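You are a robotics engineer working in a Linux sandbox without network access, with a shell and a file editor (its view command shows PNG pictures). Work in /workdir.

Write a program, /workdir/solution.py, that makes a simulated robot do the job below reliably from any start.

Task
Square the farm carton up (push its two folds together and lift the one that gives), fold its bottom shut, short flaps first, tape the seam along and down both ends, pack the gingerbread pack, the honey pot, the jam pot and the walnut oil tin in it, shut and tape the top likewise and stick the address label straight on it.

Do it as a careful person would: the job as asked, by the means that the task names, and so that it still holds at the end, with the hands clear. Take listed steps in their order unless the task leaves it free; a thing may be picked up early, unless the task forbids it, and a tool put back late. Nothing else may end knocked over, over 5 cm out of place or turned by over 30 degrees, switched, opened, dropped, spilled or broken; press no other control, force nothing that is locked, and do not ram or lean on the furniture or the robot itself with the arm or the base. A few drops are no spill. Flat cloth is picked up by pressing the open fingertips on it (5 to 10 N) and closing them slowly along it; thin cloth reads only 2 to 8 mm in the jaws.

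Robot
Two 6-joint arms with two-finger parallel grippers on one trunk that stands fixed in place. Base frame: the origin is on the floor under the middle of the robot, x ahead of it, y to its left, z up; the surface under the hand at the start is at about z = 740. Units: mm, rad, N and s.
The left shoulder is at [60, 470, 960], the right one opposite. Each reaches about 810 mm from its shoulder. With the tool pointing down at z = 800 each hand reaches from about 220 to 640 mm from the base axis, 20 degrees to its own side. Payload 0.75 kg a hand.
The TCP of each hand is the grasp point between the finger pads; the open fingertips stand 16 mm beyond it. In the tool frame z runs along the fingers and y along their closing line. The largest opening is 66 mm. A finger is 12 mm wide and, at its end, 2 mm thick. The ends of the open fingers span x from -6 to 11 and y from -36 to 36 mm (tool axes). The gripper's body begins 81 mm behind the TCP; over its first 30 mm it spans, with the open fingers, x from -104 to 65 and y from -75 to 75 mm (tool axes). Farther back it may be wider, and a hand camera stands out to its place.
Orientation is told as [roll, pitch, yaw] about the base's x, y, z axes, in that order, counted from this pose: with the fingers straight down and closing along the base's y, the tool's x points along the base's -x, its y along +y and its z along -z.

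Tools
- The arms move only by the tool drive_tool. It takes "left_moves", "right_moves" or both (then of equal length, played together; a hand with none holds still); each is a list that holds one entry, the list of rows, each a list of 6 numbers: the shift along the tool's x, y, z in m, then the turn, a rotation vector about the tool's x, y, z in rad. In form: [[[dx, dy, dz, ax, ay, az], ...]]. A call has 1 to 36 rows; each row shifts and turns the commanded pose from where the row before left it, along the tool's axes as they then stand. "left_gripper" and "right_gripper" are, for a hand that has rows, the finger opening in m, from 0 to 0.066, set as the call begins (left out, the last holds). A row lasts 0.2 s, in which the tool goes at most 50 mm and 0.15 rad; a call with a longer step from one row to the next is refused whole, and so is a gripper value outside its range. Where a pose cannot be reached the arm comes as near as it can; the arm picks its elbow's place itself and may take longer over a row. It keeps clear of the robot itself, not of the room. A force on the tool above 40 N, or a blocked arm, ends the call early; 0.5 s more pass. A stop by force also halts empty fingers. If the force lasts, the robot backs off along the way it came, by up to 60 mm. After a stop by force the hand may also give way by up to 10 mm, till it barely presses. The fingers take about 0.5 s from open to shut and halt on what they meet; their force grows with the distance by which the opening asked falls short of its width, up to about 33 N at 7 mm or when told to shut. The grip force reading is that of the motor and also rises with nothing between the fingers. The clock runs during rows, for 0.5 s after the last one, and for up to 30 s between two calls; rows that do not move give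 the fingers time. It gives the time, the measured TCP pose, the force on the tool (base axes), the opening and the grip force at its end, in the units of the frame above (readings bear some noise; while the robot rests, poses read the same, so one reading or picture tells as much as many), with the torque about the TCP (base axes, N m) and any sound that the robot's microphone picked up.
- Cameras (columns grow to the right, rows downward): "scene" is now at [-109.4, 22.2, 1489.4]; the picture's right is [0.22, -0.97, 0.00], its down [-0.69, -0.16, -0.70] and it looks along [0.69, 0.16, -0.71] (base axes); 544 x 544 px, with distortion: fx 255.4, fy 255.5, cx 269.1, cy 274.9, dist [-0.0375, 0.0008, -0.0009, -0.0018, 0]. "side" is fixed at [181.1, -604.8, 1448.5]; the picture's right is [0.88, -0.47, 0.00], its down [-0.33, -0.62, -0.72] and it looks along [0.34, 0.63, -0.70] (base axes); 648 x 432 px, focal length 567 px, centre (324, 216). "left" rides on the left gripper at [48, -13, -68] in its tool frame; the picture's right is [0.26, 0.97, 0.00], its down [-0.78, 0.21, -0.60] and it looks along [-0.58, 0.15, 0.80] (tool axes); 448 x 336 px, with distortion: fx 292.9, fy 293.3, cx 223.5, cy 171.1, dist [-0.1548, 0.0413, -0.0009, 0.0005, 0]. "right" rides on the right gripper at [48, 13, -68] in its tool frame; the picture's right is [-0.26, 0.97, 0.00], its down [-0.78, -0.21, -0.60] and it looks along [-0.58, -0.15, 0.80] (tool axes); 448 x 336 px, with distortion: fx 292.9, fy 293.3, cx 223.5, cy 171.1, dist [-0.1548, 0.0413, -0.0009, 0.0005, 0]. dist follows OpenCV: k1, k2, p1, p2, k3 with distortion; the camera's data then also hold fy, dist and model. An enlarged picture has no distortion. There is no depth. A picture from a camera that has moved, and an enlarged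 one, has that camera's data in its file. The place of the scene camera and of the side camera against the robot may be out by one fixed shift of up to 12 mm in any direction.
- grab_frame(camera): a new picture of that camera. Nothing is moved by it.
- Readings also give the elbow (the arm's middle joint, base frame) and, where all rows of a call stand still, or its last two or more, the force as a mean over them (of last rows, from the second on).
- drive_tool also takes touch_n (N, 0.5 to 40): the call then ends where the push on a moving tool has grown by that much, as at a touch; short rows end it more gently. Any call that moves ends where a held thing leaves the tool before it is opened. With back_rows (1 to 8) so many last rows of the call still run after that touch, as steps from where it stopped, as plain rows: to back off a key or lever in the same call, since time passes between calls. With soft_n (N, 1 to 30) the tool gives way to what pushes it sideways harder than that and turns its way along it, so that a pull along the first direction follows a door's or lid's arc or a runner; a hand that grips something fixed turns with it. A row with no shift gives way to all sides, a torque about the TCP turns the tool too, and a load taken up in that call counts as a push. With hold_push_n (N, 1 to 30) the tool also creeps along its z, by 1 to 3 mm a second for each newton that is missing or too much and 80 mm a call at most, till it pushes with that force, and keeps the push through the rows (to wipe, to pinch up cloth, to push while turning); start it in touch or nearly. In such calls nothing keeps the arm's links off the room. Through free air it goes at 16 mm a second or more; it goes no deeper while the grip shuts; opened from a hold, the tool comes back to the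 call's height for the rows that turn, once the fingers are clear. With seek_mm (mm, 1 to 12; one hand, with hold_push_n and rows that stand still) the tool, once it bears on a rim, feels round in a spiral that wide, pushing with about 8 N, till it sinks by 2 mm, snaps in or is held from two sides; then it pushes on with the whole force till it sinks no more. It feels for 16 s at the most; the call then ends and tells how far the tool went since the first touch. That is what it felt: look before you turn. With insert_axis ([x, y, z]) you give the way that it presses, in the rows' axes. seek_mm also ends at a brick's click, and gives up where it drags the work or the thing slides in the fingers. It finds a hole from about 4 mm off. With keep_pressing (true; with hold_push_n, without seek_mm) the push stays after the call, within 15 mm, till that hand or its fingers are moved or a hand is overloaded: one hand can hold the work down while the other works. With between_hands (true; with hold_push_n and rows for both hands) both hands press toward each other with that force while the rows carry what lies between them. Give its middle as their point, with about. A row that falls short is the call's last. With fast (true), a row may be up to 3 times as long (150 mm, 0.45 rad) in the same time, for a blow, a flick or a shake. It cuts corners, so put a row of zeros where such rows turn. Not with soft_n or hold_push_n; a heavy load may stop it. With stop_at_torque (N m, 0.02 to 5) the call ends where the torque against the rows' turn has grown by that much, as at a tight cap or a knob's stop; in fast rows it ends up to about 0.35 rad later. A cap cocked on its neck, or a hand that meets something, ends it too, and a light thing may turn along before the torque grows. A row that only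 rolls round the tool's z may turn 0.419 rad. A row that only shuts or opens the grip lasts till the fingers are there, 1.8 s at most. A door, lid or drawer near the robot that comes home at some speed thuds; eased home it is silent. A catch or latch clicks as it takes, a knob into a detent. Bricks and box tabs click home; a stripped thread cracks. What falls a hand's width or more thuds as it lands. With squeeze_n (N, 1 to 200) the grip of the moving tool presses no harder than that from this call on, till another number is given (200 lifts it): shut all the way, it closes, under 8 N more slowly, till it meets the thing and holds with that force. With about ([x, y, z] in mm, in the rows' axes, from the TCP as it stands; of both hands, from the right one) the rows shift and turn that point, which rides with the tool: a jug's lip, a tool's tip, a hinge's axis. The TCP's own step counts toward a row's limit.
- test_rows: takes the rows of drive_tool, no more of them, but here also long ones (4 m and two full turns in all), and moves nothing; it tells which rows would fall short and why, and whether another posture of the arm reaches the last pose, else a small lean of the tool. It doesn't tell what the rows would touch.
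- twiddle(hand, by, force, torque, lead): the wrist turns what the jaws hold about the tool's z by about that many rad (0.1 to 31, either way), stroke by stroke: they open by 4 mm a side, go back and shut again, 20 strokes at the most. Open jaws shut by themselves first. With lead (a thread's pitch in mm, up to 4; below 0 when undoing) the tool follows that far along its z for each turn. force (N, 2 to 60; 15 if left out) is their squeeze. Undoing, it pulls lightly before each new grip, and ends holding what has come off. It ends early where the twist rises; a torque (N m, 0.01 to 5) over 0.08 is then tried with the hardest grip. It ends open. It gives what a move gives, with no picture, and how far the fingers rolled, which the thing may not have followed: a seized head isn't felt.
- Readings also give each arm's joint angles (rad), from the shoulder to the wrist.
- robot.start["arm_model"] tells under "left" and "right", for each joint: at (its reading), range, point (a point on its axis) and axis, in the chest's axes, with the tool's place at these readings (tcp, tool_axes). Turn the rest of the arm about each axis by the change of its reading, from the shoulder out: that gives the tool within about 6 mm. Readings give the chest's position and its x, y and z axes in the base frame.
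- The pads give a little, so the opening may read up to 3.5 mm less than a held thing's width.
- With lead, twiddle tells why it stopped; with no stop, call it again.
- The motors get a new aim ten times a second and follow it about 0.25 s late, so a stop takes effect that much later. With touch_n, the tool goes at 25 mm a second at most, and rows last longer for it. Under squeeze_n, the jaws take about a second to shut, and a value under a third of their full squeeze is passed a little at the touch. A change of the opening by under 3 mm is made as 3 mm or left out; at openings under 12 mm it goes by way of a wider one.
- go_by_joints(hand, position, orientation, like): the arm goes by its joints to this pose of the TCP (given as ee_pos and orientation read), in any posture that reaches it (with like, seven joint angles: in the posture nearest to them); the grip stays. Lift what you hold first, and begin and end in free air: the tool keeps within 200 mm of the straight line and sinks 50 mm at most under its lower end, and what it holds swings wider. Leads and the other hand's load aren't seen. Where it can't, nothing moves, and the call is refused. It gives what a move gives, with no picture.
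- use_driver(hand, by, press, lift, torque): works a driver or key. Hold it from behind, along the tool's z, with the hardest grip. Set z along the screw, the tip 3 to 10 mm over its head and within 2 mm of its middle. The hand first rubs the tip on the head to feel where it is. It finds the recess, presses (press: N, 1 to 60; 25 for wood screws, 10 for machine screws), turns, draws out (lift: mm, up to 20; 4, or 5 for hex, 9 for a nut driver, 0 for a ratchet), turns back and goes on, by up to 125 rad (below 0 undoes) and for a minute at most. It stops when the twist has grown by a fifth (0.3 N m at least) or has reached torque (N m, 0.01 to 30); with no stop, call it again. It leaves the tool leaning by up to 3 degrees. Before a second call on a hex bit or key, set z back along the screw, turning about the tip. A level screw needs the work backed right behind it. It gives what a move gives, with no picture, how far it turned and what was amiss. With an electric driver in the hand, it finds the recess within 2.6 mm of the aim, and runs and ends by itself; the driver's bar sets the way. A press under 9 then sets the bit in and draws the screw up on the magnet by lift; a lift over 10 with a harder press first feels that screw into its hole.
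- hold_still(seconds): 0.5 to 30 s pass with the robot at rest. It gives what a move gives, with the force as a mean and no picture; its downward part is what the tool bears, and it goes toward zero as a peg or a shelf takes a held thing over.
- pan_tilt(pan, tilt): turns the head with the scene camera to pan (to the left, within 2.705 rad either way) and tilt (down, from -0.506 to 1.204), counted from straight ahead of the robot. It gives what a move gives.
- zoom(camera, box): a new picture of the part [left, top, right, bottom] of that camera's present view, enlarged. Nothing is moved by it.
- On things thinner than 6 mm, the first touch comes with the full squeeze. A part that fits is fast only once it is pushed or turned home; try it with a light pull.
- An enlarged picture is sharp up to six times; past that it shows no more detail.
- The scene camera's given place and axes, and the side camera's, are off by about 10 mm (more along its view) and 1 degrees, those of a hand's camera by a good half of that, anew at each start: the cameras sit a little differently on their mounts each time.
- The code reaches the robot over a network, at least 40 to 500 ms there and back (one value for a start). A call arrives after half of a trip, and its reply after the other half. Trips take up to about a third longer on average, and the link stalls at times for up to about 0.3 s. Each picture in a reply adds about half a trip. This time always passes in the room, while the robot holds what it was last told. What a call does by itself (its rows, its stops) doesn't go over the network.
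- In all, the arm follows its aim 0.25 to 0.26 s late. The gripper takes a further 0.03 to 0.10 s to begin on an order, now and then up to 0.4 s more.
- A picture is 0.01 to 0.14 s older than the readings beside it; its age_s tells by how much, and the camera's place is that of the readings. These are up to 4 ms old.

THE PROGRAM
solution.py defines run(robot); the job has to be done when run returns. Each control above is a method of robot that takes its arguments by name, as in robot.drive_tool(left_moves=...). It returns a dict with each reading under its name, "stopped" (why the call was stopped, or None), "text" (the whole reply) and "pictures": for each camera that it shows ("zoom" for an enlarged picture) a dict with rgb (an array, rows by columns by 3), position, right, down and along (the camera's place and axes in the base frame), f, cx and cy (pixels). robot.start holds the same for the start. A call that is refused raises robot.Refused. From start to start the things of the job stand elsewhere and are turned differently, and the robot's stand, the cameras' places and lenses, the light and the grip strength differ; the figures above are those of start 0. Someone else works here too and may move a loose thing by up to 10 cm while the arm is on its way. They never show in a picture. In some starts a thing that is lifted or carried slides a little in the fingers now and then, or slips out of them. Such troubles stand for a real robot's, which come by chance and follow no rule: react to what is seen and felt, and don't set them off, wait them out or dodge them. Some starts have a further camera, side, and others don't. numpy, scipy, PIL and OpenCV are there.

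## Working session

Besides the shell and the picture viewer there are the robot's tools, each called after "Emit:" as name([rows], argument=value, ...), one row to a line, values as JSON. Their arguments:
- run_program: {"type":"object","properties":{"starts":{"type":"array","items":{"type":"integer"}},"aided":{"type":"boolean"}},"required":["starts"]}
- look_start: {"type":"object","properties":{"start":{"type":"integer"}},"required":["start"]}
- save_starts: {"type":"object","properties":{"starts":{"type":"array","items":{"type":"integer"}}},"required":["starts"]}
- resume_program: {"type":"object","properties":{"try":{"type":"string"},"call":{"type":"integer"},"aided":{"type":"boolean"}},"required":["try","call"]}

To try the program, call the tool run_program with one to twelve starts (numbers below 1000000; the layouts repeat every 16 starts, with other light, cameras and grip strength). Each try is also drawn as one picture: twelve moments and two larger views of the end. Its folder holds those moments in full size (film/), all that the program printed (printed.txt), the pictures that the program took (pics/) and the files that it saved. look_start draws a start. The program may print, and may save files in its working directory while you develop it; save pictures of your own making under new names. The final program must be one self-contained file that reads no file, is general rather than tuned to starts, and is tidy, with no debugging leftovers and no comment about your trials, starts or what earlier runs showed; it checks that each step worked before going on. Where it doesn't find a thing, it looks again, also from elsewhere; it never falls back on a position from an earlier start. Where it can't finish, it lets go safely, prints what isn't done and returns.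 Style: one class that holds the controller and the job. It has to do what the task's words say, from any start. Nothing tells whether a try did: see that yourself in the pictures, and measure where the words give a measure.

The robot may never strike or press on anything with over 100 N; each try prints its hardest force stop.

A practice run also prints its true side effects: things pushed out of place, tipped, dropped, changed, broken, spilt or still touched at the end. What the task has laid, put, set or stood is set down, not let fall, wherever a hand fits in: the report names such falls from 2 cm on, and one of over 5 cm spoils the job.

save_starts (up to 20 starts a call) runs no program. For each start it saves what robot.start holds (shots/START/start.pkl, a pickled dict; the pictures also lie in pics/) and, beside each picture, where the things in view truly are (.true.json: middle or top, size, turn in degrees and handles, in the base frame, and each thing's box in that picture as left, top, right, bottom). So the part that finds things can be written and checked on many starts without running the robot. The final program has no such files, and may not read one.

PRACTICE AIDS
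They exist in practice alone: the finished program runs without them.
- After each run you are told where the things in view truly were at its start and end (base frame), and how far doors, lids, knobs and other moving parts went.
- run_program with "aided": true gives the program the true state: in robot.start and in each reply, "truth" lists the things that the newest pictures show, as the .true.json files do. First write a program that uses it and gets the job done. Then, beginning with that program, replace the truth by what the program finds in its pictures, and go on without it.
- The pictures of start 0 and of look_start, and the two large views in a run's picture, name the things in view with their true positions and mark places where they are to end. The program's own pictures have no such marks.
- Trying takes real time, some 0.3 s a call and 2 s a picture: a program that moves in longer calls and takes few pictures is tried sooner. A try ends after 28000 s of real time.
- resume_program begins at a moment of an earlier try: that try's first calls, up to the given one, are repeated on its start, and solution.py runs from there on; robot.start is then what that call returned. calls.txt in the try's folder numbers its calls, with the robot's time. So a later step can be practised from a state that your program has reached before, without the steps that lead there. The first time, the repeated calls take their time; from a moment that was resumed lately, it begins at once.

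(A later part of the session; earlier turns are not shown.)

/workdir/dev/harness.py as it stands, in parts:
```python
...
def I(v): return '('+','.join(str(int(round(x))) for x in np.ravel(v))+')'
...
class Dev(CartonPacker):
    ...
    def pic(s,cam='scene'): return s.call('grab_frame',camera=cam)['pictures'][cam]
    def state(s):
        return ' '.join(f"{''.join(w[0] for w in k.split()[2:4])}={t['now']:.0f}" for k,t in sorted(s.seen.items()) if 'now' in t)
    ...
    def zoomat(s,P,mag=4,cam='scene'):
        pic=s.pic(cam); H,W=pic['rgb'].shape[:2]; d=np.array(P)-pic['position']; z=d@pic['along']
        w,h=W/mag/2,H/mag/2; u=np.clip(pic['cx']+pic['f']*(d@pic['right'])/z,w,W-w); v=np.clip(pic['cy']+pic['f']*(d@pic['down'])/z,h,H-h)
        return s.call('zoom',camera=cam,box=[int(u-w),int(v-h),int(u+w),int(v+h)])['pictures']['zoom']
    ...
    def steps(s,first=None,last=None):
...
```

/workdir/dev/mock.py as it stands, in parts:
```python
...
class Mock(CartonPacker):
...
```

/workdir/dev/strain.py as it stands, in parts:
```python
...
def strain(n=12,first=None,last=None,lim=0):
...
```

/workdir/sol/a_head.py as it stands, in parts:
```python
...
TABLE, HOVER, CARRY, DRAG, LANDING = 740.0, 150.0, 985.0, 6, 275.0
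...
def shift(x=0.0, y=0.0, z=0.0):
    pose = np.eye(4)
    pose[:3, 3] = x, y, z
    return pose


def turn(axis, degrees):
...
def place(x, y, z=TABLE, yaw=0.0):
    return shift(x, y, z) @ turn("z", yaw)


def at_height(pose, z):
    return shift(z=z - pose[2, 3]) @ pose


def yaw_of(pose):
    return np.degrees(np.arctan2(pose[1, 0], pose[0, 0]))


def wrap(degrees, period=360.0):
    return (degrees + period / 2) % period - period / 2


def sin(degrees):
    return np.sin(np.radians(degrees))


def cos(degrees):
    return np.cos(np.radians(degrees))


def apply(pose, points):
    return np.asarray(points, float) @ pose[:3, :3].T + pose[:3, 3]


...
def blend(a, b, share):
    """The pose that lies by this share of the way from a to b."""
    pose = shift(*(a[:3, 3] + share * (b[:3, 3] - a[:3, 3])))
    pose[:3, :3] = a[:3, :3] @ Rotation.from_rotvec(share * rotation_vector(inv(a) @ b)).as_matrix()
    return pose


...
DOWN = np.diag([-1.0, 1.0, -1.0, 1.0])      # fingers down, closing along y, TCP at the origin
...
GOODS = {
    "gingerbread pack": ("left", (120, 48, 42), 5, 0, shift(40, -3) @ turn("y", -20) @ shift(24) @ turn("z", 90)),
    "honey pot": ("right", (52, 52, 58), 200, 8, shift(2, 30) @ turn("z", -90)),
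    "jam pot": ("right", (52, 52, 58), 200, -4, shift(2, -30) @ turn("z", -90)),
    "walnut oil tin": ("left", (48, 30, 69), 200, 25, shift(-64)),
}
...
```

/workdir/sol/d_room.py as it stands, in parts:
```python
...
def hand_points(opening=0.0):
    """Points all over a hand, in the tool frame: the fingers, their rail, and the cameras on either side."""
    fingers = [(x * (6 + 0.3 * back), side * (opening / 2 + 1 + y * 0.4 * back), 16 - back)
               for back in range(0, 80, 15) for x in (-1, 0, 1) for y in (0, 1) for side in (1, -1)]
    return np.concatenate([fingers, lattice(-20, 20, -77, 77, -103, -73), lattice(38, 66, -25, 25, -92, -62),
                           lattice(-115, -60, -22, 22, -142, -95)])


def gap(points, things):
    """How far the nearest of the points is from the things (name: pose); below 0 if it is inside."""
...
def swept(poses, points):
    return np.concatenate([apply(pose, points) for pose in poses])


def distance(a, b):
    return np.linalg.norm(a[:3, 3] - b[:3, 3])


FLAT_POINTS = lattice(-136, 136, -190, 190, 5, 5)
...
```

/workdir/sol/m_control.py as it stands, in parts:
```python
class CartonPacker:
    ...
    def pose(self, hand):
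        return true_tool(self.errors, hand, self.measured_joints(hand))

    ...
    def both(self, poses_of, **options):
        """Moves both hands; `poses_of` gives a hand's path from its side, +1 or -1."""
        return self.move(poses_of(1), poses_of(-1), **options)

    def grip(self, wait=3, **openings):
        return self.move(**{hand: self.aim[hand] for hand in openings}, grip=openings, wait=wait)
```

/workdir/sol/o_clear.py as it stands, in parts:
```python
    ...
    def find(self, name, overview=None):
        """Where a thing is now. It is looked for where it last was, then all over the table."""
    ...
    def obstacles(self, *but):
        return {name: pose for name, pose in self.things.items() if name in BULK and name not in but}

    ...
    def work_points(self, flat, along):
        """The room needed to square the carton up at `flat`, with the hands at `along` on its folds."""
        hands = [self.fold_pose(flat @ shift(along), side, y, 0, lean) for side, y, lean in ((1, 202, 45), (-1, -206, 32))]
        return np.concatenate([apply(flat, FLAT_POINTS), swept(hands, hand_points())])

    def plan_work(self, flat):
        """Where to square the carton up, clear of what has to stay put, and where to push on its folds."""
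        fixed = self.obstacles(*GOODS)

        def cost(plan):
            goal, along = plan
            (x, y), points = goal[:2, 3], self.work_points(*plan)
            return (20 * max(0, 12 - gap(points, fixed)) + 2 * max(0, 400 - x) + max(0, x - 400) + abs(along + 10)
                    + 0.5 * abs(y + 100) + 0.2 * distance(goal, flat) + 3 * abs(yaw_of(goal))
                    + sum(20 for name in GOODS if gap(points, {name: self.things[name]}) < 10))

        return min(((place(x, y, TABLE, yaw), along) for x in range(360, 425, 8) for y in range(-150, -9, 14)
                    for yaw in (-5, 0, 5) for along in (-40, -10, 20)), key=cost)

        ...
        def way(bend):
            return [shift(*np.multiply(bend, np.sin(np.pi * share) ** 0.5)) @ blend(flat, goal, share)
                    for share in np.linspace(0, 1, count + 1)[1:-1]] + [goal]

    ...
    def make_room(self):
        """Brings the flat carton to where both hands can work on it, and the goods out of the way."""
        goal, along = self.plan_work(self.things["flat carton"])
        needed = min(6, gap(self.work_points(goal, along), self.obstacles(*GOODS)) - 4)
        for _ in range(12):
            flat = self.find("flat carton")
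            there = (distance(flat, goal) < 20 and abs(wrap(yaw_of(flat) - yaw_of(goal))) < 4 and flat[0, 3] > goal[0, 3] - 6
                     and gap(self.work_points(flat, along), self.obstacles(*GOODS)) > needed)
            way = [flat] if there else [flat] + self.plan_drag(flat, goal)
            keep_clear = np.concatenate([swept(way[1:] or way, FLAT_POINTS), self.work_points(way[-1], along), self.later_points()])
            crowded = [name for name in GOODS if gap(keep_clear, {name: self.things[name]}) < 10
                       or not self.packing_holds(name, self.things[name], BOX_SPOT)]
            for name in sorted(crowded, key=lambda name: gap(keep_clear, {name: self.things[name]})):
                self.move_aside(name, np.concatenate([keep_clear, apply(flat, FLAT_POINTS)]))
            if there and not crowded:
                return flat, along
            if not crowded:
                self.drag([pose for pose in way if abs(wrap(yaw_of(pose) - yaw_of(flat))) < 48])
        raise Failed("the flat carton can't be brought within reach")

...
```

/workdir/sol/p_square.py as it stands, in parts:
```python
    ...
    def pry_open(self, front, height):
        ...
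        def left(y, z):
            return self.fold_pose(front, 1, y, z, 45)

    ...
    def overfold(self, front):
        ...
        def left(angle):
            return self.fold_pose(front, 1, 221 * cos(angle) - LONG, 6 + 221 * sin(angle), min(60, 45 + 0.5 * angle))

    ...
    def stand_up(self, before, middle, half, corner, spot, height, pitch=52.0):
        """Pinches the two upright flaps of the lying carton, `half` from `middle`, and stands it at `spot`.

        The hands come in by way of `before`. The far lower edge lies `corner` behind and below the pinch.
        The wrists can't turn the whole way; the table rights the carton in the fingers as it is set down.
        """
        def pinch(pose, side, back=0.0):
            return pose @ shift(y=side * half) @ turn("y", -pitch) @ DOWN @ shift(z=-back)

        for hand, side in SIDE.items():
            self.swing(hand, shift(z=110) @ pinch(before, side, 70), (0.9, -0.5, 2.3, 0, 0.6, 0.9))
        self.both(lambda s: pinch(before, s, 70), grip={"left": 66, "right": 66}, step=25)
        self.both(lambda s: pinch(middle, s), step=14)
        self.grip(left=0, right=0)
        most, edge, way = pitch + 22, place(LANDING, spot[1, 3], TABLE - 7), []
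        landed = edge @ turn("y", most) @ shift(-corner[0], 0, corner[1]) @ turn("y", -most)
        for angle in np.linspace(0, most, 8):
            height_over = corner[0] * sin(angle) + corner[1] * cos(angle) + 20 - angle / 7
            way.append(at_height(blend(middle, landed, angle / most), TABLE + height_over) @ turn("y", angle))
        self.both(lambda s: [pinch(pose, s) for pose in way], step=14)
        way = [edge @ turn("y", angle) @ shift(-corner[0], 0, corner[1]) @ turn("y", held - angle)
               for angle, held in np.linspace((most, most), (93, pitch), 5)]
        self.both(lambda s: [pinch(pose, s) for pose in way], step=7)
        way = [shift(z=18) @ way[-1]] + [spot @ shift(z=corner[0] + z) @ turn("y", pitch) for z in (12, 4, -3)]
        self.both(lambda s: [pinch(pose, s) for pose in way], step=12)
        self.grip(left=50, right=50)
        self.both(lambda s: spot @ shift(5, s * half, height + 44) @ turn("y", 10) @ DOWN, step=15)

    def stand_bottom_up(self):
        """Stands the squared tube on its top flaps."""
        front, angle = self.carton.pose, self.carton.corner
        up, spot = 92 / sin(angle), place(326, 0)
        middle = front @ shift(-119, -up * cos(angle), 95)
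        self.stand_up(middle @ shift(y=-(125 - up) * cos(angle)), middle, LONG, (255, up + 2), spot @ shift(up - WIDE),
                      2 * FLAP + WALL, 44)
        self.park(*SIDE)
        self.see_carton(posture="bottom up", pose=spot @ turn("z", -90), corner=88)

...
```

```bash
cd /workdir
dev/b 1 <<'E'
def run(robot):
    d=Dev(robot,'100_start1','squared')
    print('side' in robot.start.get('pictures',{}))
    mv=d.move
    def move(left=None,right=None,**k):
        if isinstance(left,list) and len(left)>3:
            for a,b in list(zip(left,right))[1:]:
                mv(a,b,**k); d.pic(); t=d.seen.get('farm carton') or {}
                print(I(apply(d.pose('left'),(0,0,0))),I(d.pose('left')[:3,3]-a[:3,3]),I(d.reading['left_wrist_force']),I(d.reading['right_wrist_force']),d.state(),t and (I(t['centre']),t['yaw'],t['tilt']))
            d.zoomat((350,0,880),2.2)
        else: mv(left,right,**k)
    d.move=move
    try: d.stand_bottom_up()
    except Failed as e: print(e)
E
```

```text
dry ok
resume 100_start1 130
```

Emit:
resume_program(try="100_start1", call=130, aided=true)

```text
start 1: the program ran to its end; ended at 275 s after 45 calls; force stops 0; side effects: none; picture: runs/101_start1/film.png
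truly, at the start (base frame, mm): farm carton middle [450.0, -90.0, 742.0], turned -90.0 degrees; gingerbread pack middle [327.0, 157.0, 761.0], turned 119.0 degrees; farm carton inside top [400.0, -90.0, 823.0], turned -90.0 degrees; honey pot middle [379.0, -433.0, 769.0], turned -105.0 degrees; jam pot middle [498.0, -404.0, 769.0], turned 65.0 degrees; walnut oil tin middle [377.0, 294.0, 774.0], turned -36.0 degrees; address label middle [548.0, 150.0, 815.0], turned -90.0 degrees; farm carton left bottom flap middle [358.0, -60.0, 748.0], turned to 0.0 degrees (shut 90.0, open 0.0); farm carton left wall middle [450.0, -60.0, 748.0], turned to 2.0 degrees (shut 90.0, open 0.0); farm carton front bottom flap middle [354.0, -90.0, 742.0], turned to 0.0 degrees (shut 90.0, open 0.0); farm carton left top flap middle [542.0, -60.0, 748.0], turned to 0.0 degrees (shut 90.0, open 0.0); label feeder middle [581.0, 150.0, 777.0], turned -90.0 degrees; farm carton back bottom flap middle [354.0, -250.0, 751.0], turned to 0.0 degrees (shut 90.0, open 0.0); farm carton back wall middle [450.0, -250.0, 751.0], turned to 178.0 degrees (shut 90.0, open 0.0); farm carton right wall middle [450.0, -280.0, 745.0], turned to 2.0 degrees (shut 90.0, open 0.0); farm carton back top flap middle [546.0, -250.0, 751.0], turned to 0.0 degrees (shut 90.0, open 0.0)
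truly, at the end (base frame, mm): farm carton middle [320.0, -4.0, 742.0], turned -94.0 degrees; gingerbread pack middle [296.0, 357.0, 761.0], turned 45.0 degrees; honey pot middle [301.0, -402.0, 769.0], turned -104.0 degrees; jam pot middle [498.0, -404.0, 769.0], turned 65.0 degrees; walnut oil tin middle [377.0, 294.0, 774.0], turned -36.0 degrees; address label middle [548.0, 150.0, 815.0], turned -90.0 degrees; red tape gun middle [469.0, -563.0, 769.0], turned 5.0 degrees
truly, parts that move: farm carton left bottom flap turns from 90 (shut) to 0 (open) degrees: 0 at the start, -8.3 to 2.4 on the way, -0.5 at the end; farm carton left wall turns from 90 (shut) to 0 (open) degrees: 2 at the start, 2 to 130.7 on the way, 78.3 at the end; farm carton front bottom flap turns from 90 (shut) to 0 (open) degrees: 0 at the start, 0 to 2 on the way, 1.1 at the end; farm carton left top flap turns from 90 (shut) to 0 (open) degrees: 0 at the start, 0 to 2 on the way, 1.3 at the end; farm carton back bottom flap turns from 90 (shut) to 0 (open) degrees: 0 at the start, -0.8 to 0.1 on the way, -0.8 at the end; farm carton back wall turns from 90 (shut) to 0 (open) degrees: 178 at the start, 49.3 to 178 on the way, 101.7 at the end; farm carton right wall turns from 90 (shut) to 0 (open) degrees: 2 at the start, 2 to 130.7 on the way, 78.3 at the end; farm carton back top flap turns from 90 (shut) to 0 (open) degrees: 0 at the start, 0 to 0 on the way, 0 at the end
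False
(275,31,895) (0,1,-2) (0,1,-6) (-1,-1,-7) bb=0 bw=90 fb=1 lb=-0 lt=0 lw=90 rb=1 rt=-0 rw=90 ('(384,-73,786)', -87.0, 8)
(272,44,931) (0,1,-1) (-1,2,-6) (0,-1,-8) bb=0 bw=89 fb=1 lb=0 lt=0 lw=91 rb=1 rt=-0 rw=91 ('(360,-62,806)', -88.0, 17)
(270,57,962) (1,0,-1) (0,1,-6) (-5,-9,-3) bb=0 bw=90 fb=1 lb=0 lt=0 lw=90 rb=1 rt=-0 rw=90 ('(336,-49,825)', -88.0, 27)
(268,71,989) (0,1,0) (-1,1,-6) (-6,-10,-3) bb=0 bw=89 fb=1 lb=-0 lt=0 lw=91 rb=2 rt=-0 rw=91 ('(309,-37,842)', -89.0, 36)
(267,84,1007) (1,1,0) (-2,2,-5) (-6,-9,-3) bb=0 bw=89 fb=1 lb=-0 lt=0 lw=91 rb=2 rt=-0 rw=91 ('(282,-24,856)', -89.0, 45)
(265,97,1019) (2,1,0) (-7,10,-5) (-8,-10,-6) bb=0 bw=89 fb=1 lb=-0 lt=0 lw=91 rb=2 rt=-0 rw=91 ('(255,-12,867)', -90.0, 55)
(262,110,1023) (1,0,0) (-7,10,-5) (-9,-11,-5) bb=0 bw=89 fb=1 lb=-0 lt=0 lw=91 rb=2 rt=-0 rw=91 ('(228,2,876)', -90.0, 64)
(296,112,1005) (3,2,-1) (-8,9,-3) (-6,-7,2) bb=0 bw=90 fb=1 lb=2 lt=0 lw=90 rb=0 rt=-0 rw=90 ('(272,3,857)', -91.0, 60)
(328,112,1000) (3,2,-1) (-8,8,-3) (-9,-10,-2) bb=0 bw=90 fb=1 lb=0 lt=0 lw=90 rb=1 rt=-0 rw=90 ('(321,3,850)', -90.0, 54)
(353,110,997) (-3,0,3) (-14,10,2) (-10,-12,-1) bb=0 bw=90 fb=1 lb=-1 lt=1 lw=90 rb=3 rt=-0 rw=90 ('(359,1,845)', -89.0, 50)
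(362,94,1003) (-24,-16,20) (-25,5,20) (-7,-13,11) bb=0 bw=94 fb=1 lb=-8 lt=2 lw=86 rb=16 rt=-0 rw=86 ('(375,-10,848)', -82.0, 52)
(342,110,1007) (-1,0,0) (8,-10,1) (11,11,2) bb=0 bw=90 fb=1 lb=-1 lt=1 lw=90 rb=2 rt=-0 rw=90 ('(342,3,855)', -89.0, 51)
(341,110,998) (-1,0,-1) (6,-7,2) (6,6,3) bb=0 bw=91 fb=1 lb=0 lt=1 lw=89 rb=2 rt=-0 rw=89 ('(343,2,848)', -89.0, 51)
(341,111,992) (-1,1,0) (4,-4,3) (3,4,6) bb=0 bw=91 fb=1 lb=0 lt=1 lw=89 rb=2 rt=-0 rw=89 ('(343,3,842)', -89.0, 51)
   175 s side (399,-60,3) 73 (0,3,0,1) 0.997 (80,-55) 
the carton isn't seen bottom up
```

```bash
cd /workdir
cat dev/mock.py tmp/t4.py dev/env.py dev/strain.py
```

```text
exec(open('/workdir/dev/env.py').read())
L=pickle.load(open('/workdir/dev/lay.pkl','rb'))
L[1]['label']=place(548,150); L[4]['poster']=place(640,0); L[4]['flat carton']=place(330,22,TABLE,-17); L[12]['flat carton']=place(400,-121); L[12]['label']=place(498,200)
class Mock(CartonPacker):
    def __init__(s,n):
        st=pickle.load(open('/workdir/shots/12/start.pkl','rb'))
        class R:
            start=st
            def __getattr__(r,name): return lambda **k:{'stopped':None,'text':''}
        super().__init__(R()); s.things=dict(L[n]); s.w={'left':66,'right':66}; s.out=[]; s.rows=0
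        s.pic={'pose':shift(-109,0,1490)@turn('z',-90)@turn('x',-141),'f':340.,'cx':272.,'cy':272.,'rgb':np.ones((544,544,3),np.float32)}
    def measured_joints(s,h): return s.joints[h] if h in s.joints else super().measured_joints(h)
    def look(s,*a): return s.pic
    def look_closely(s,name,pose): return s.things[name],1
    def pick(s,name,choose):
        s.w[GOODS[name][0]]=GOODS[name][1][1]; return super().pick(name,choose)
    def width(s,h): return s.w[h]
    def move_aside(s,name,k):
        a=s.things[name]; super().move_aside(name,k); b=s.things[name]; s.out.append(f'{name[:3]}{I(a[:2,3])}>{I([*b[:2,3],yaw_of(b)])}')
    def drag(s,way):
        super().drag(way); s.things['flat carton']=way[-1]; s.out.append(f'drag{I([*way[-1][:2,3],yaw_of(way[-1])])}')
exec(open('/workdir/dev/mock.py').read())
for n in (map(int,sys.argv[1:]) if sys.argv[1:] else range(16)):
    m=Mock(n); t0=time.time(); r=''
    try:
        m.park(*SIDE); flat,along=m.make_room(); r=f"OK {along} gap{gap(m.work_points(flat,along),m.obstacles(*GOODS)):.0f}"
        for name in GOODS: m.pack(name,place(352,-15))
    except Failed as e: r+=f' FAIL {e}'
    print(n,*m.out,r,f'{time.time()-t0:.0f}s')
import pickle,glob,numpy as np,cv2,sys,time,json
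exec(''.join(open(f).read() for f in sorted(glob.glob('/workdir/sol/[a-y]_*.py')))); np.set_printoptions(precision=2,suppress=True,linewidth=200)
def f32(p): return dict(p,rgb=p['rgb'].astype(np.float32))
def img(p): return np.clip(p['rgb']*130,0,255).astype(np.uint8).copy()
def draw(im,p,faces,c=(0,255,255)):
    for f in project(p,faces): cv2.polylines(im,[np.round(f*16).astype(np.int32)],True,c,1,cv2.LINE_AA,4)
    return im
def sheet(T,cols=4,w=375,name='m'):
    T=[cv2.resize(t,(w,w*t.shape[0]//t.shape[1]),interpolation=cv2.INTER_AREA) for t in T]; T+=[T[0]*0]*(-len(T)%cols)
    cv2.imwrite(f'/workdir/tmp/{name}.png',np.vstack([np.hstack(T[i:i+cols]) for i in range(0,len(T),cols)])[...,::-1])
def blank():
    c=CartonPacker.__new__(CartonPacker); c.errors=np.zeros(len(ERROR_SPREAD)); return c
def I(v): return '('+','.join(str(int(round(x))) for x in np.ravel(v))+')'
# dry-run the whole job and print, per step and hand: worst friction force reading, least joint margin, least gap to platform
exec(open('/workdir/dev/env.py').read()); exec(open('/workdir/dev/harness.py').read())
import io,contextlib,os
os.chdir('/workdir/tmp')
KP=np.array([43,265,227,10,37,10])
def jac(h,q):
    fr,tool=arm_frames(h,q); ax=np.array([f[:3,i]*(-SIDE[h] if i==2 else 1) for f,i in zip(fr,(2,1,1,2,1,2))])
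    return np.vstack([np.cross(ax,tool[:3,3]-fr[:,:3,3]).T/1000,ax.T])
DETAIL=99
HP=hand_points(30)
class S(Dev):
    def plan_rows(s,h,poses):
        st=super().plan_rows(h,poses)
        who=[f.name for f in traceback.extract_stack()[:-1] if f.name not in('move','both','grip','roll','<dictcomp>','flip_wrist','set_down')][-1]
        r=s.rec.setdefault((s.stage,who),{}).setdefault(h,[0,9,999,None,None])
        for pose,_,q,hd in st:
            own,car=weight_torques(h,q,s.load[h]); tau=KP*(JOINT_FRICTION+FRICTION_BY_TORQUE*np.abs(own+car))*hd
            J=jac(h,q); F=np.linalg.norm(np.linalg.solve(J@J.T+1e-4*np.eye(6),J@(tau-car))[:3])
            m=np.minimum(q-JOINT_LOW,JOINT_HIGH-q)
            if F>r[0]: r[0]=F; r[3]=q
            if F>DETAIL: print('   ',who,h[0],'F%.0f j3=%.2f'%(F,q[2]),I(pose[:3,3]),'z',pose[:3,2].round(2),file=sys.stderr)
            if m.min()<r[1]: r[1]=m.min(); r[4]=m.argmin()+1
            r[2]=min(r[2],gap(apply(pose,HP),{'platform':place(0,0)}))
        return st
    def mark(s,name): s.stage=name
def strain(n=12,first=None,last=None,lim=0):
    class Fake:
        start=pickle.load(open('/workdir/shots/12/start.pkl','rb')); number=n
        def __getattr__(s,name): return lambda **k:{'stopped':None,'text':'','pictures':{'scene':None}}
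    d=S(Fake()); d.rec={}; d.stage=''
    try:
        with contextlib.redirect_stdout(io.StringIO()): d.steps(first,last)
    except Failed as e: print('FAIL',e,[f.name for f in traceback.extract_tb(e.__traceback__)][2:])
    for (stage,who),r in d.rec.items():
        if max(v[0] for v in r.values())>lim or min(v[1] for v in r.values())<0.15 or min(v[2] for v in r.values())<25:
            print(f'{stage:9}{who:18}',*[f"{h[0]} F{v[0]:3.0f} j3={v[3][2]:.2f} m{v[1]:.2f}(j{v[4]}) gap{v[2]:4.0f} |" for h,v in r.items()])
if __name__=='__main__' and len(sys.argv)>1:
    for a in sys.argv[2:]: exec(a)
    strain(int(sys.argv[1]),lim=20)
```

```bash
cd /workdir; python3 - <<'E'
p='sol/p_square.py'; s=open(p).read()
s=s.replace('''            way.append(at_height(blend(middle, landed, angle / most), TABLE + height_over) @ turn("y", angle))''',
'''            way.append(at_height(blend(middle, landed, (angle / most) ** 3), TABLE + height_over) @ turn("y", angle))''')
s=s.replace('''np.linspace((most, most), (93, pitch), 5)]
        self.both(lambda s: [pinch(pose, s) for pose in way], step=7)''','''np.linspace((most, most), (93, pitch), 5)]
        self.both(lambda s: pinch(way[0], s), step=7)
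        self.both(lambda s: [pinch(pose, s) for pose in way], step=7, grip={"left": 0, "right": 0}, squeeze_n=5)
        self.grip(left=0, right=0, squeeze_n=200)''')
open(p,'w').write(s)
p='sol/m_control.py'; s=open(p).read()
s=s.replace('''    def grip(self, wait=3, **openings):
        return self.move(**{hand: self.aim[hand] for hand in openings}, grip=openings, wait=wait)''','''    def grip(self, left=None, right=None, wait=3, **options):
        openings = {hand: opening for hand, opening in (("left", left), ("right", right)) if opening is not None}
        return self.move(**{hand: self.aim[hand] for hand in openings}, grip=openings, wait=wait, **options)''')
open(p,'w').write(s)
p='sol/o_clear.py'; s=open(p).read()
s=s.replace("np.concatenate([apply(flat, FLAT_POINTS), swept(hands, hand_points())])","np.concatenate([swept([flat, shift(z=68) @ flat], FLAT_POINTS), swept(hands, hand_points())])")
s=s.replace("for x in range(360, 425, 8) for y in range(-150, -9, 14)","for x in range(352, 425, 8) for y in range(-192, -9, 14)")
open(p,'w').write(s)
E
python3 tmp/t4.py
```

```text
0 hon(317,-242)>(325,-555,121) jam(633,-263)>(475,-555,-9) drag(423,-50,33) drag(400,-94,0) OK -40 gap18 6s
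1 gin(327,157)>(300,355,45) hon(379,-433)>(300,-405,-105) drag(400,-136,5) OK -10 gap18 5s
2 hon(322,-289)>(300,-355,-107) gin(274,55)>(300,280,90) jam(443,-315)>(375,-555,-101) drag(400,-94,5) OK -10 gap26 5s
3 jam(433,-260)>(425,-355,-171) wal(292,142)>(325,380,-45) hon(238,-318)>(525,-330,131) gin(309,289)>(425,355,45) drag(360,-81,-39) drag(360,-80,5) OK -40 gap15 7s
4 jam(251,-282)>(300,-555,-79) hon(361,-263)>(425,-555,77) drag(384,-94,0) OK -40 gap17 5s
5 hon(341,-358)>(550,-430,92) jam(490,-348)>(425,-630,-120) wal(268,179)>(300,230,90) drag(400,-122,-5) OK -40 gap12 5s
6 jam(384,-225)>(525,-255,-70) hon(218,-236)>(300,-505,55) drag(352,-66,-5) OK -40 gap3 5s
7 hon(367,-349)>(425,-430,76)  FAIL the walnut oil tin can't be picked up 6s
8 hon(328,-372)>(325,-630,-177)  FAIL the walnut oil tin can't be picked up 5s
9 hon(291,-316)>(300,-555,-117) jam(568,-313)>(450,-605,-39) drag(408,-136,0) OK -10 gap13 5s
10 gin(279,168)>(325,355,180) jam(308,-415)>(450,-430,-97) drag(368,-178,0) OK -10 gap17 5s
11 gin(387,260)>(350,330,180) hon(315,-330)>(525,-455,-44) wal(571,112)>(475,380,135) drag(392,-66,0) OK -40 gap14 5s
12 jam(384,-382)>(550,-380,-62) hon(310,-380)>(300,-630,-90) wal(252,181)>(300,255,90) drag(384,-178,-5) OK -10 gap12 5s
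13 hon(326,-258)>(325,-530,-73) jam(480,-259)>(450,-530,-63) drag(384,-80,0) OK -40 gap14 5sTraceback (most recent call last):
  File "/workdir/tmp/t4.py", line 6, in <module>
    for name in GOODS: m.pack(name,place(352,-15))
                       ~~~~~~^^^^^^^^^^^^^^^^^^^^^
  File "<string>", line 1381, in pack
  File "<string>", line 16, in pick
  File "<string>", line 875, in pick
  File "<string>", line 1381, in <lambda>
IndexError: list index out of range
```

```bash
cd /workdir; sed -i 's/return self.fold_pose(front, 1, y, z, 45)/return self.fold_pose(front, 1, y, z, 43)/; s/min(60, 45 + 0.5 \* angle)/min(60, 43 + 0.5 * angle)/' sol/p_square.py; sed -i 's/(1, 202, 45)/(1, 198, 43)/; s/(-1, -206, 32)/(-1, -202, 32)/' sol/o_clear.py; cat > tmp/t5.py <<'E'
exec(open('/workdir/dev/mock.py').read())
for n in map(int,sys.argv[1:]):
    m=Mock(n); print(n,{k:I([*v[:2,3],yaw_of(v)]) for k,v in m.things.items() if k not in GOODS})
    goal,along=m.plan_work(m.things['flat carton'])
    print(I([*goal[:2,3],yaw_of(goal)]),along,{k:round(gap(m.work_points(goal,along),{k:v})) for k,v in m.obstacles(*GOODS).items()})
    for x in (368,384,400):
        best=max(((gap(m.work_points(place(x,y,TABLE,yaw),a),m.obstacles(*GOODS)),y,yaw,a) for y in range(-192,0,7) for yaw in (-10,-5,0,5,10) for a in (-40,-10,20,40)))
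        print('  ',x,best,{k:round(gap(m.work_points(place(x,best[1],TABLE,best[2]),best[3]),{k:v})) for k,v in m.obstacles(*GOODS).items()})
E
python3 tmp/t5.py 6 3 15 14 10
```

```text
6 {'platform': '(0,0,0)', 'tape gun': '(398,-383,10)', 'label': '(384,306,14)', 'poster': '(540,17,6)', 'flat carton': '(328,-1,-9)'}
(352,-66,0) -40 {'platform': 36, 'tape gun': 6, 'label': 7, 'poster': 36}
   368 (np.float64(4.247869651285441), -59, 0, -40) {'platform': 52, 'tape gun': 10, 'label': 4, 'poster': 19}
   384 (np.float64(-1.3892395819219132), -52, 0, -40) {'platform': 68, 'tape gun': 0, 'label': -1, 'poster': 3}
   400 (np.float64(-10.606781345688432), -3, 10, -10) {'platform': 53, 'tape gun': -11, 'label': -9, 'poster': -10}
3 {'platform': '(0,0,0)', 'tape gun': '(349,-500,-1)', 'label': '(483,211,27)', 'poster': '(642,-123,-6)', 'flat carton': '(359,-83,-83)'}
(360,-80,5) -40 {'platform': 28, 'tape gun': 19, 'label': 15, 'poster': 110}
   368 (np.float64(19.66764339666986), -73, 10, -40) {'platform': 21, 'tape gun': 25, 'label': 20, 'poster': 90}
   384 (np.float64(15.127200750171836), -80, 10, -40) {'platform': 37, 'tape gun': 19, 'label': 15, 'poster': 73}
   400 (np.float64(5.233914751219505), -73, 10, -40) {'platform': 53, 'tape gun': 26, 'label': 5, 'poster': 58}
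15 {'platform': '(0,0,0)', 'tape gun': '(462,-470,-4)', 'label': '(475,213,1)', 'poster': '(540,-124,8)', 'flat carton': '(326,-63,-4)'}
(360,-94,5) -40 {'platform': 28, 'tape gun': 35, 'label': 16, 'poster': 28}
   368 (np.float64(21.167687280851904), -108, 10, -40) {'platform': 21, 'tape gun': 23, 'label': 32, 'poster': 21}
   384 (np.float64(7.5703965745369715), -129, 10, -40) {'platform': 37, 'tape gun': 8, 'label': 20, 'poster': 8}
   400 (np.float64(-1.6692789749043868), -185, 10, -40) {'platform': 53, 'tape gun': -2, 'label': 38, 'poster': 1}
14 {'platform': '(0,0,0)', 'tape gun': '(529,-605,-4)', 'label': '(639,120,25)', 'poster': '(673,-263,10)', 'flat carton': '(480,-170,3)'}
(400,-66,0) -10 {'platform': 84, 'tape gun': 174, 'label': 45, 'poster': 96}
   368 (np.float64(52.03844732503075), -3, 0, 40) {'platform': 52, 'tape gun': 221, 'label': 77, 'poster': 128}
   384 (np.float64(68.0294054067798), -94, 0, 20) {'platform': 68, 'tape gun': 144, 'label': 68, 'poster': 112}
   400 (np.float64(84.02380615040002), -171, 0, -40) {'platform': 84, 'tape gun': 93, 'label': 88, 'poster': 96}
10 {'platform': '(0,0,0)', 'tape gun': '(430,-586,-8)', 'label': '(539,67,9)', 'poster': '(593,-219,-14)', 'flat carton': '(305,-130,23)'}
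(368,-178,0) -10 {'platform': 52, 'tape gun': 42, 'label': 14, 'poster': 47}
   368 (np.float64(21.167687280851904), -164, 10, 20) {'platform': 21, 'tape gun': 29, 'label': 22, 'poster': 21}
   384 (np.float64(15.393137823608072), -192, 5, -40) {'platform': 52, 'tape gun': 25, 'label': 18, 'poster': 15}
   400 (np.float64(7.676131473413648), -192, 0, -40) {'platform': 84, 'tape gun': 38, 'label': 8, 'poster': 12}
```

```bash
cd /workdir; python3 - <<'E'
p='sol/o_clear.py'; s=open(p).read()
old=s[s.index("        needed = min(6"):s.index("            way = [flat] if there")]
new='''        room = min(10, gap(self.work_points(goal, along), self.obstacles(*GOODS)))
        for round_ in range(12):
            flat = self.find("flat carton")
            there = (distance(flat, goal) < 20 and abs(wrap(yaw_of(flat) - yaw_of(goal))) < 4
                     and flat[0, 3] > goal[0, 3] - 6 - round_
                     and gap(self.work_points(flat, along), self.obstacles(*GOODS)) > room - 4 - round_)
'''
s=s.replace(old,new); open(p,'w').write(s)
E
for n in 6 10 1; do echo L$n; python3 - $n <<'E'
import sys; n=int(sys.argv[1]); sys.argv=sys.argv[:1]
exec(open('/workdir/dev/strain.py').read())
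strain(n,None,'standing',lim=25)
E
done
```

```text
L6
         pick               r F 18 j3=2.21 m0.76(j2) gap  22 |
squared  stand_up           l F 43 j3=0.94 m0.35(j5) gap   1 | r F 43 j3=0.94 m0.35(j5) gap   1 |
L10
         drag               l F 28 j3=1.55 m0.49(j2) gap  18 | r F 23 j3=2.51 m0.59(j3) gap  43 |
squared  stand_up           l F 43 j3=0.94 m0.35(j5) gap   1 | r F 43 j3=0.94 m0.35(j5) gap   1 |
L1
         drag               l F 36 j3=1.18 m0.31(j2) gap 191 | r F 22 j3=2.22 m0.80(j2) gap 104 |
squared  stand_up           l F 43 j3=0.94 m0.35(j5) gap   1 | r F 43 j3=0.94 m0.35(j5) gap  11 |
```

```bash
cd /workdir; python3 - <<'E'
p='sol/p_square.py'; s=open(p).read()
s=s.replace("np.linspace((most, most), (93, pitch), 5)","np.linspace((most, most), (92, pitch - 8), 5)")
s=s.replace('''@ turn("y", pitch) for z in (12, 4, -3)]''','''@ turn("y", pitch - 8) for z in (12, 4, -3)]''')
s=s.replace('''height + 44) @ turn("y", 10) @ DOWN''','''height + 44) @ DOWN''')
s=s.replace("up, spot = 92 / sin(angle)","up, spot = 103 / sin(angle)").replace("-up * cos(angle), 95)","-up * cos(angle), 106)")
open(p,'w').write(s)
E
python3 dev/strain.py 6; dev/b 1 <<'E'
def run(robot):
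    d=Dev(robot,'100_start1','squared'); d.steps('squared')
E
```

```text
         pick               r F 18 j3=2.21 m0.76(j2) gap  22 |
         move_aside         r F 23 j3=1.75 m0.59(j5) gap 100 |
         drag               l F 25 j3=1.78 m0.58(j2) gap  31 | r F 22 j3=2.37 m0.74(j3) gap  31 |
         pry_open           l F 23 j3=2.21 m0.63(j2) gap  66 | r F 23 j3=2.41 m0.68(j3) gap  66 |
         overfold           r F 23 j3=1.86 m0.43(j5) gap 103 | l F 23 j3=2.22 m0.43(j5) gap  66 |
squared  stand_up           l F 39 j3=1.04 m0.41(j5) gap  12 | r F 39 j3=1.04 m0.41(j5) gap  12 |
standing crease_short_flap  l F 31 j3=1.26 m0.22(j6) gap 119 | r F 31 j3=1.26 m0.22(j6) gap 119 |
standing lock_short_flaps   l F 25 j3=1.47 m0.57(j4) gap 112 | r F 38 j3=1.10 m0.56(j5) gap 146 |
standing turn_by_flap       r F 31 j3=1.29 m0.36(j6) gap 141 |
standing shut_long_flaps    l F 24 j3=1.72 m0.59(j5) gap 118 | r F 32 j3=1.24 m0.36(j5) gap 136 |
standing hold_seam          l F 34 j3=1.22 m0.65(j2) gap 118 | r F 21 j3=1.96 m1.02(j5) gap 157 |
shut     take_gun           r F 27 j3=2.33 m0.78(j3) gap  97 |
shut     tape               r F 38 j3=1.16 m0.83(j3) gap 275 | l F 25 j3=1.62 m0.85(j2) gap 165 |
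shut     lay_tape           r F 36 j3=1.16 m0.42(j6) gap 168 | l F 33 j3=1.23 m0.66(j2) gap 125 |
shut     put_gun_back       r F 25 j3=1.67 m0.62(j5) gap  97 |
taped    tip_over           l F 30 j3=1.38 m0.42(j2) gap 105 | r F 27 j3=1.53 m0.39(j4) gap  45 |
taped    stand_up           l F 38 j3=1.08 m0.50(j5) gap  17 | r F 41 j3=1.01 m0.47(j5) gap  17 |
over     splay_long_flaps   l F 29 j3=1.39 m0.73(j5) gap 156 | r F 28 j3=1.47 m0.76(j5) gap 113 |
over     pick               l F 18 j3=2.52 m0.59(j3) gap   9 | r F 17 j3=2.49 m0.61(j3) gap  52 |
over     pack               l F 55 j3=0.80 m0.28(j2) gap  92 | r F 53 j3=0.82 m0.29(j6) gap  96 |
packed   shut_top           l F 24 j3=1.78 m0.75(j2) gap  20 | r F 44 j3=0.96 m0.31(j6) gap 103 |
packed   hold_seam          l F 26 j3=1.65 m0.73(j2) gap  50 | r F 23 j3=1.85 m0.82(j2) gap 120 |
topshut  take_gun           r F 27 j3=2.33 m0.78(j3) gap  97 |
topshut  tape               r F 39 j3=1.17 m0.80(j3) gap 254 | l F 22 j3=1.95 m0.87(j2) gap 112 |
topshut  lay_tape           r F 39 j3=1.16 m0.37(j6) gap  89 | l F 25 j3=1.68 m0.75(j2) gap  59 |
topshut  put_gun_back       r F 26 j3=1.67 m0.62(j5) gap  97 |
taped2   take_label         l F 23 j3=2.52 m0.57(j3) gap  -3 |
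taped2   lay_label          l F 23 j3=1.80 m0.53(j5) gap   7 | r F 40 j3=1.06 m0.33(j6) gap 100 |
dry ok
resume 100_start1 130
```

Emit:
resume_program(try="100_start1", call=130, aided=true)

```text
start 1: the program ran to its end; ended at 975 s after 302 calls; force stops 0; side effects: none; picture: runs/102_start1/film.png
truly, at the start (base frame, mm): farm carton middle [450.0, -90.0, 742.0], turned -90.0 degrees; gingerbread pack middle [327.0, 157.0, 761.0], turned 119.0 degrees; farm carton inside top [400.0, -90.0, 823.0], turned -90.0 degrees; honey pot middle [379.0, -433.0, 769.0], turned -105.0 degrees; jam pot middle [498.0, -404.0, 769.0], turned 65.0 degrees; walnut oil tin middle [377.0, 294.0, 774.0], turned -36.0 degrees; address label middle [548.0, 150.0, 815.0], turned -90.0 degrees; farm carton left bottom flap middle [358.0, -60.0, 748.0], turned to 0.0 degrees (shut 90.0, open 0.0); farm carton left wall middle [450.0, -60.0, 748.0], turned to 2.0 degrees (shut 90.0, open 0.0); farm carton front bottom flap middle [354.0, -90.0, 742.0], turned to 0.0 degrees (shut 90.0, open 0.0); farm carton left top flap middle [542.0, -60.0, 748.0], turned to 0.0 degrees (shut 90.0, open 0.0); label feeder middle [581.0, 150.0, 777.0], turned -90.0 degrees; farm carton back bottom flap middle [354.0, -250.0, 751.0], turned to 0.0 degrees (shut 90.0, open 0.0); farm carton back wall middle [450.0, -250.0, 751.0], turned to 178.0 degrees (shut 90.0, open 0.0); farm carton right wall middle [450.0, -280.0, 745.0], turned to 2.0 degrees (shut 90.0, open 0.0); farm carton back top flap middle [546.0, -250.0, 751.0], turned to 0.0 degrees (shut 90.0, open 0.0)
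truly, at the end (base frame, mm): farm carton middle [357.0, -88.0, 797.0], turned 172.0 degrees; gingerbread pack middle [425.0, -9.0, 768.0], turned 81.0 degrees; honey pot middle [369.0, 21.0, 772.0], turned -95.0 degrees; jam pot middle [362.0, -38.0, 772.0], turned 73.0 degrees; walnut oil tin middle [302.0, 2.0, 782.0], turned -7.0 degrees; address label middle [351.0, 32.0, 855.0], turned -97.0 degrees; red tape gun middle [485.0, -556.0, 769.0], turned 4.0 degrees
truly, parts that move: farm carton left bottom flap turns from 90 (shut) to 0 (open) degrees: 0 at the start, 0 to 113.3 on the way, 89.7 at the end; farm carton left wall turns from 90 (shut) to 0 (open) degrees: 2 at the start, 2 to 90.7 on the way, 87.8 at the end; farm carton front bottom flap turns from 90 (shut) to 0 (open) degrees: 0 at the start, -7.7 to 90.3 on the way, 90 at the end; farm carton left top flap turns from 90 (shut) to 0 (open) degrees: 0 at the start, -0.7 to 111.7 on the way, 90 at the end; farm carton back bottom flap turns from 90 (shut) to 0 (open) degrees: 0 at the start, -13.3 to 90.3 on the way, 90 at the end; farm carton back wall turns from 90 (shut) to 0 (open) degrees: 178 at the start, 89.3 to 178 on the way, 92.2 at the end; farm carton right wall turns from 90 (shut) to 0 (open) degrees: 2 at the start, 2 to 90.7 on the way, 87.8 at the end; farm carton back top flap turns from 90 (shut) to 0 (open) degrees: 0 at the start, -98.3 to 90.3 on the way, 90.3 at the end
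   145 tom up (332,0,-89) 87 (1,4,2,2) 0.997 (-3,-5) 
== standing 145
   157 tom up (333,2,-88) 87 (0,81,60,2) 0.995 (-2,-6) 
   169 tom up (337,-3,-90) 88 (1,-3,57,57) 0.989 (-1,-5) 
   188 tom up (333,-7,-90) 89 (39,83,85,85) 0.988 (-4,-2) 
   193 tom up (335,-61,-11) 89 (35,3,41,85) 0.982 (-10,-1) 
   208 tom up (335,-66,-10) 89 (63,80,90,90) 0.987 (-7,-1) 
== shut 208
    gun (-209,33,-4) (0,0,0) (3,-2,-4)
   241 tom up (336,-64,-12) 89 (76,79,41,90) 0.981 (-10,1) 
== taped 241 219:r 220:r 221:rrr 222:rr 224:r 227:r 228:rr 231:snap
   251 ts end (322,-34,0) 89 (-1,4,-5,8) 0.994 (-2,-5) 
   266 pright (352,3,-9) 89 (-2,2,-5,-100) 0.993 (-9,-2) 
== over 266
   274 pright (359,2,-9) 89 (-49,-49,1,-100) 0.991 (-3,0) 
   290 pright (358,1,-9) 89 (-50,-48,1,-100) 0.992 (-3,0) 
   306 pright (359,2,-9) 89 (-49,-49,1,-100) 0.990 (-3,0) 
   322 pright (359,2,-9) 89 (-50,-49,1,-100) 0.990 (-3,0) 
   338 pright (358,1,-9) 89 (-50,-48,1,-100) 0.991 (-3,-1) 
== packed 338
   361 pright (343,-3,-6) 89 (90,71,33,90) 0.981 (-21,1) 
== topshut 361
    gun (-212,33,-5) (0,-13,-1) (3,-2,-4)
   394 pright (341,-5,-7) 89 (71,66,32,90) 0.986 (-26,2) 
== taped2 394 372:r 373:r 374:r 375:rr 378:r 380:r 381:rr 384:snap
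== label 430
      ('(357,-88,797)', 172.0, 90)
```

```bash
cd /workdir
cat dev/snaps.py; cat sol/b_see.py; sed -n 1,60p sol/c_find.py
```

```text
exec(open('/workdir/dev/env.py').read())
def load(fn):
    tag,p,truth,off,guess,hands,things,*e=pickle.load(open(fn,'rb'))
    return dict(ev=e and e[0].astype(np.float32),tag=tag,p=f32(p),truth=truth,off=off,guess=guess,hands=hands,things=things,name=fn.split('/')[-2][:3]+'_'+fn.split('start')[1].split('/')[0]+'_'+fn.split('snap_')[1][:3])
def snaps(pat,tag=''): return [load(f) for f in sorted(glob.glob(f'/workdir/runs/{pat}*/snap_*{tag}.pkl'))]


def project(picture, points):
    local = (np.asarray(points, float) - picture["pose"][:3, 3]) @ picture["pose"][:3, :3]
    return local[..., :2] / local[..., 2:] * picture["f"] + (picture["cx"], picture["cy"])


def on_level(picture, pixels, z):
    """Where the rays through these pixels meet the height z."""
    flat = (np.asarray(pixels, float) - (picture["cx"], picture["cy"])) / picture["f"]
    rays = np.concatenate([flat, np.ones_like(flat[..., :1])], -1) @ picture["pose"][:3, :3].T
    eye = picture["pose"][:3, 3]
    return eye + rays * (z - eye[2]) / rays[..., 2:]


def sample(image, pixels):
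    pixels = np.asarray(pixels, np.float32)
    flat = pixels.reshape(len(pixels), -1, 2)
    return cv2.remap(image, flat, None, cv2.INTER_LINEAR, borderValue=np.nan).reshape(pixels.shape[:-1])


def prism(lower, upper):
    """The side faces between two rings of points."""
    lower, upper = np.asarray(lower, float), np.asarray(upper, float)
    return np.stack([lower, np.roll(lower, -1, 0), np.roll(upper, -1, 0), upper], 1)


def rectangle(x0, x1, y0, y1, z):
    return np.array([(x0, y0, z), (x1, y0, z), (x1, y1, z), (x0, y1, z)], float)


def block(x0, x1, y0, y1, z0, z1):
    return np.concatenate([rectangle(x0, x1, y0, y1, z0), rectangle(x0, x1, y0, y1, z1)])


def drum(x, y, radius, z0, z1):
    return np.array([(x + radius * cos(a), y + radius * sin(a), z) for z in (z0, z1) for a in range(0, 360, 20)])


def shape(*parts):
    """Convex parts, each given by its corners, as one array."""
    return np.array([np.resize(part, (max(map(len, parts)), 3)) for part in parts])


def paint(picture, parts):
    """Where these convex parts cover the picture."""
    mask = np.zeros(picture["rgb"].shape[:2], np.uint8)
    for corners in np.round(project(picture, parts).clip(-2000, 2000) * 16).astype(np.int32):
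        cv2.fillConvexPoly(mask, cv2.convexHull(corners), 1, shift=4)
    return mask


def outline(picture, faces, spacing=5.0):
    """Points on the faces' outline in the picture: (corner, next corner, share between them), and the way out."""
    corners = project(picture, faces).reshape(-1, 2)
    first = np.arange(len(corners))
    second = first - first % 4 + (first + 1) % 4
    counts = (np.linalg.norm(corners[second] - corners, axis=1) / spacing).astype(int)
    first, second = np.repeat(first, counts), np.repeat(second, counts)
    share = np.concatenate([(np.arange(count) + 0.5) / count for count in counts])[:, None]
    along = corners[second] - corners[first]
    pixels = corners[first] + share * along
    normal = along[:, ::-1] * (1, -1) / np.linalg.norm(along, axis=1, keepdims=True)
    mask = paint(picture, faces).astype(np.float32)
    way = sample(mask, pixels - 1.6 * normal) - sample(mask, pixels + 1.6 * normal)
    keep = np.abs(way) > 0.7
    return first[keep], second[keep], share[keep], (normal * np.sign(way)[:, None])[keep]


def between(faces, first, second, share):
    corners = faces.reshape(-1, 3)
    return corners[first] + share * (corners[second] - corners[first])


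def find_edges(image, pixels, normals, reach):
    """How far along each normal the image drops by a clear step, which is 1 or more; nan where it doesn't."""
    steps = np.arange(-reach - 3, reach + 4)
    profile = sample(image, pixels[:, None] + steps[:, None] * normals[:, None])
    drop = profile[:, :-4] + profile[:, 1:-3] / 2 - profile[:, 3:-1] / 2 - profile[:, 4:]
    before, at, after = drop[:, :-2] / 1.5, drop[:, 1:-1] / 1.5, drop[:, 2:] / 1.5
    good = (at > 1) & (at >= before) & (at > after)
    best = np.argmax(np.where(good, np.minimum(at, 2) - np.abs(steps[3:-3]) / reach, -np.inf), axis=1)
    before, at, after, good = (values[np.arange(len(best)), best] for values in (before, at, after, good))
    return np.where(good, steps[3:-3][best] + (after - before) / np.maximum(2 * (2 * at - before - after), 1e-6), np.nan)


def shift_scores(image, pixels, normals, reach):
    """For each shift of an outline in the picture, up to `reach`, the share of it that lies on clear steps."""
    padded = np.pad(image, reach + 8, constant_values=np.nan)
    size = 2 * reach + 1
    score = np.zeros((size, size), np.float32)
    for pixel, normal in zip(np.clip(pixels, 0, np.array(image.shape[::-1]) - 1), normals):
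        (u, v), (s, t) = (np.round(pixel + way * normal).astype(int) + 8 for way in (-2.5, 2.5))
        score += np.nan_to_num(np.clip(padded[v:v + size, u:u + size] - padded[t:t + size, s:s + size], -1, 1))
    return score / max(1, len(pixels))


def finger_ends(width):
    """The last 30 mm of both fingers, in the tool frame."""
    return np.concatenate([prism(rectangle(-1.4, 8.9, s * width / 2, s * (width / 2 + 1.2), 16),
                                 rectangle(-12.3, 14.5, s * (width / 2 + 3.1), s * (width / 2 + 15), -14))
                           for s in (1, -1)])


def darkness(picture):
    return -np.minimum(picture["rgb"].max(2), 1.0) / 0.14


# Ranges of hue, saturation and brightness, all against the table's grey.
COLOURS = {
    "grey": [(-180, 180, 0, 0.16, 0.68, 1.4)],
    "white": [(-180, 180, 0, 0.2, 1.45, 9)],
    "dark": [(-180, 180, 0, 0.3, 0, 0.66)],
    "card": [(48, 70, 0.26, 0.64, 0.4, 1.7)],
    "shaded card": [(40, 72, 0.3, 0.75, 0.12, 0.4)],
    "tape": [(42, 70, 0.7, 9, 0.4, 9)],
    "orange": [(25, 48, 0.25, 9, 0.4, 9), (48, 56, 0.6, 9, 0.4, 9), (56, 62, 0.6, 9, 1.42, 9)],
    "yellow": [(73, 92, 0.55, 9, 0.95, 9)],
    "purple": [(-60, -22, 0.35, 9, 0.45, 9)],
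    "green": [(98, 170, 0.13, 9, 0.2, 1.3)],
    "ink": [(78, 170, 0.15, 9, 0.3, 1.3)],
    "red": [(-8, 24, 0.6, 9, 0.4, 9)],
}

# How things are told: the colour, the parts that have it, and the turn after which they look the same.
LOOKS = {
    "gingerbread pack": ("orange", shape(block(-59, 59, -23, 23, 0, 43)), 180),
    "walnut oil tin": ("green", shape(block(-22.5, 22.5, -13.7, 13.7, 1, 60)), 180),
    "honey pot": ("yellow", shape(drum(0, 0, 24.4, 48, 58)), 0),
    "jam pot": ("purple", shape(drum(0, 0, 24.4, 48, 58)), 0),
    "tape gun": ("red", shape(drum(35, 11, 37.5, 56, 56), block(-151, -26, -25, -3, 11, 47)), 360),
    "label": ("white", shape(rectangle(-50, 50, -32, 32, 75)), 180),
    "poster": ("white", shape(apply(turn("y", -63.5), rectangle(0, 302, -210, 210, 0))), 360),
    "flat carton": ("card", shape(block(-136, 136, -190, 190, 0, 10)), 180),
}

# What tells the two ways round apart: the feeder behind the label, the print on the carton's long wall.
MARKS = {"label": (("dark",), shape(block(-26, 92, -60, 60, 0, 75))),
         "flat carton": (("ink", "red"), shape(rectangle(-50, 50, -180, -10, 10)))}


def coloured(picture, *names):
    if "tint" not in picture:
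        red, green, blue = np.log(picture["rgb"] + 0.02).transpose(2, 0, 1)
        picture["tint"] = np.dstack([np.degrees(np.arctan2(green - blue, red - green)),
                                     np.hypot(green - blue, red - green), picture["rgb"].max(2)])
    return np.any([cv2.inRange(picture["tint"], span[::2], span[1::2]) for name in names for span in COLOURS[name]], 0)


def evidence_for(picture, own):
    """For each pixel: 1 where it is the thing's own, -1 on the table or the poster, a little less than 0 elsewhere."""
    against = np.where(coloured(picture, "grey", "white"), -1.0, np.where(coloured(picture, "dark"), 0.0, -0.3))
    return cv2.GaussianBlur(np.where(own, 1.0, against).astype(np.float32), (0, 0), 1.5)


def fit_shape(picture, evidence, parts_of, start, steps, rounds=(1, 0.3)):
    """The numbers near `start` for which the parts cover the most evidence, and how much they cover."""
    def loss(scaled):
        mask = paint(picture, parts_of(scaled * steps))
        return -cv2.mean(evidence, mask)[0] * cv2.countNonZero(mask)

    scaled = np.divide(start, steps)
    for size in rounds:
        simplex = np.vstack([scaled, scaled + size * np.eye(len(steps))])
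        best = minimize(loss, scaled, method="Nelder-Mead",
                        options={"initial_simplex": simplex, "xatol": size / 25, "fatol": np.inf})
```

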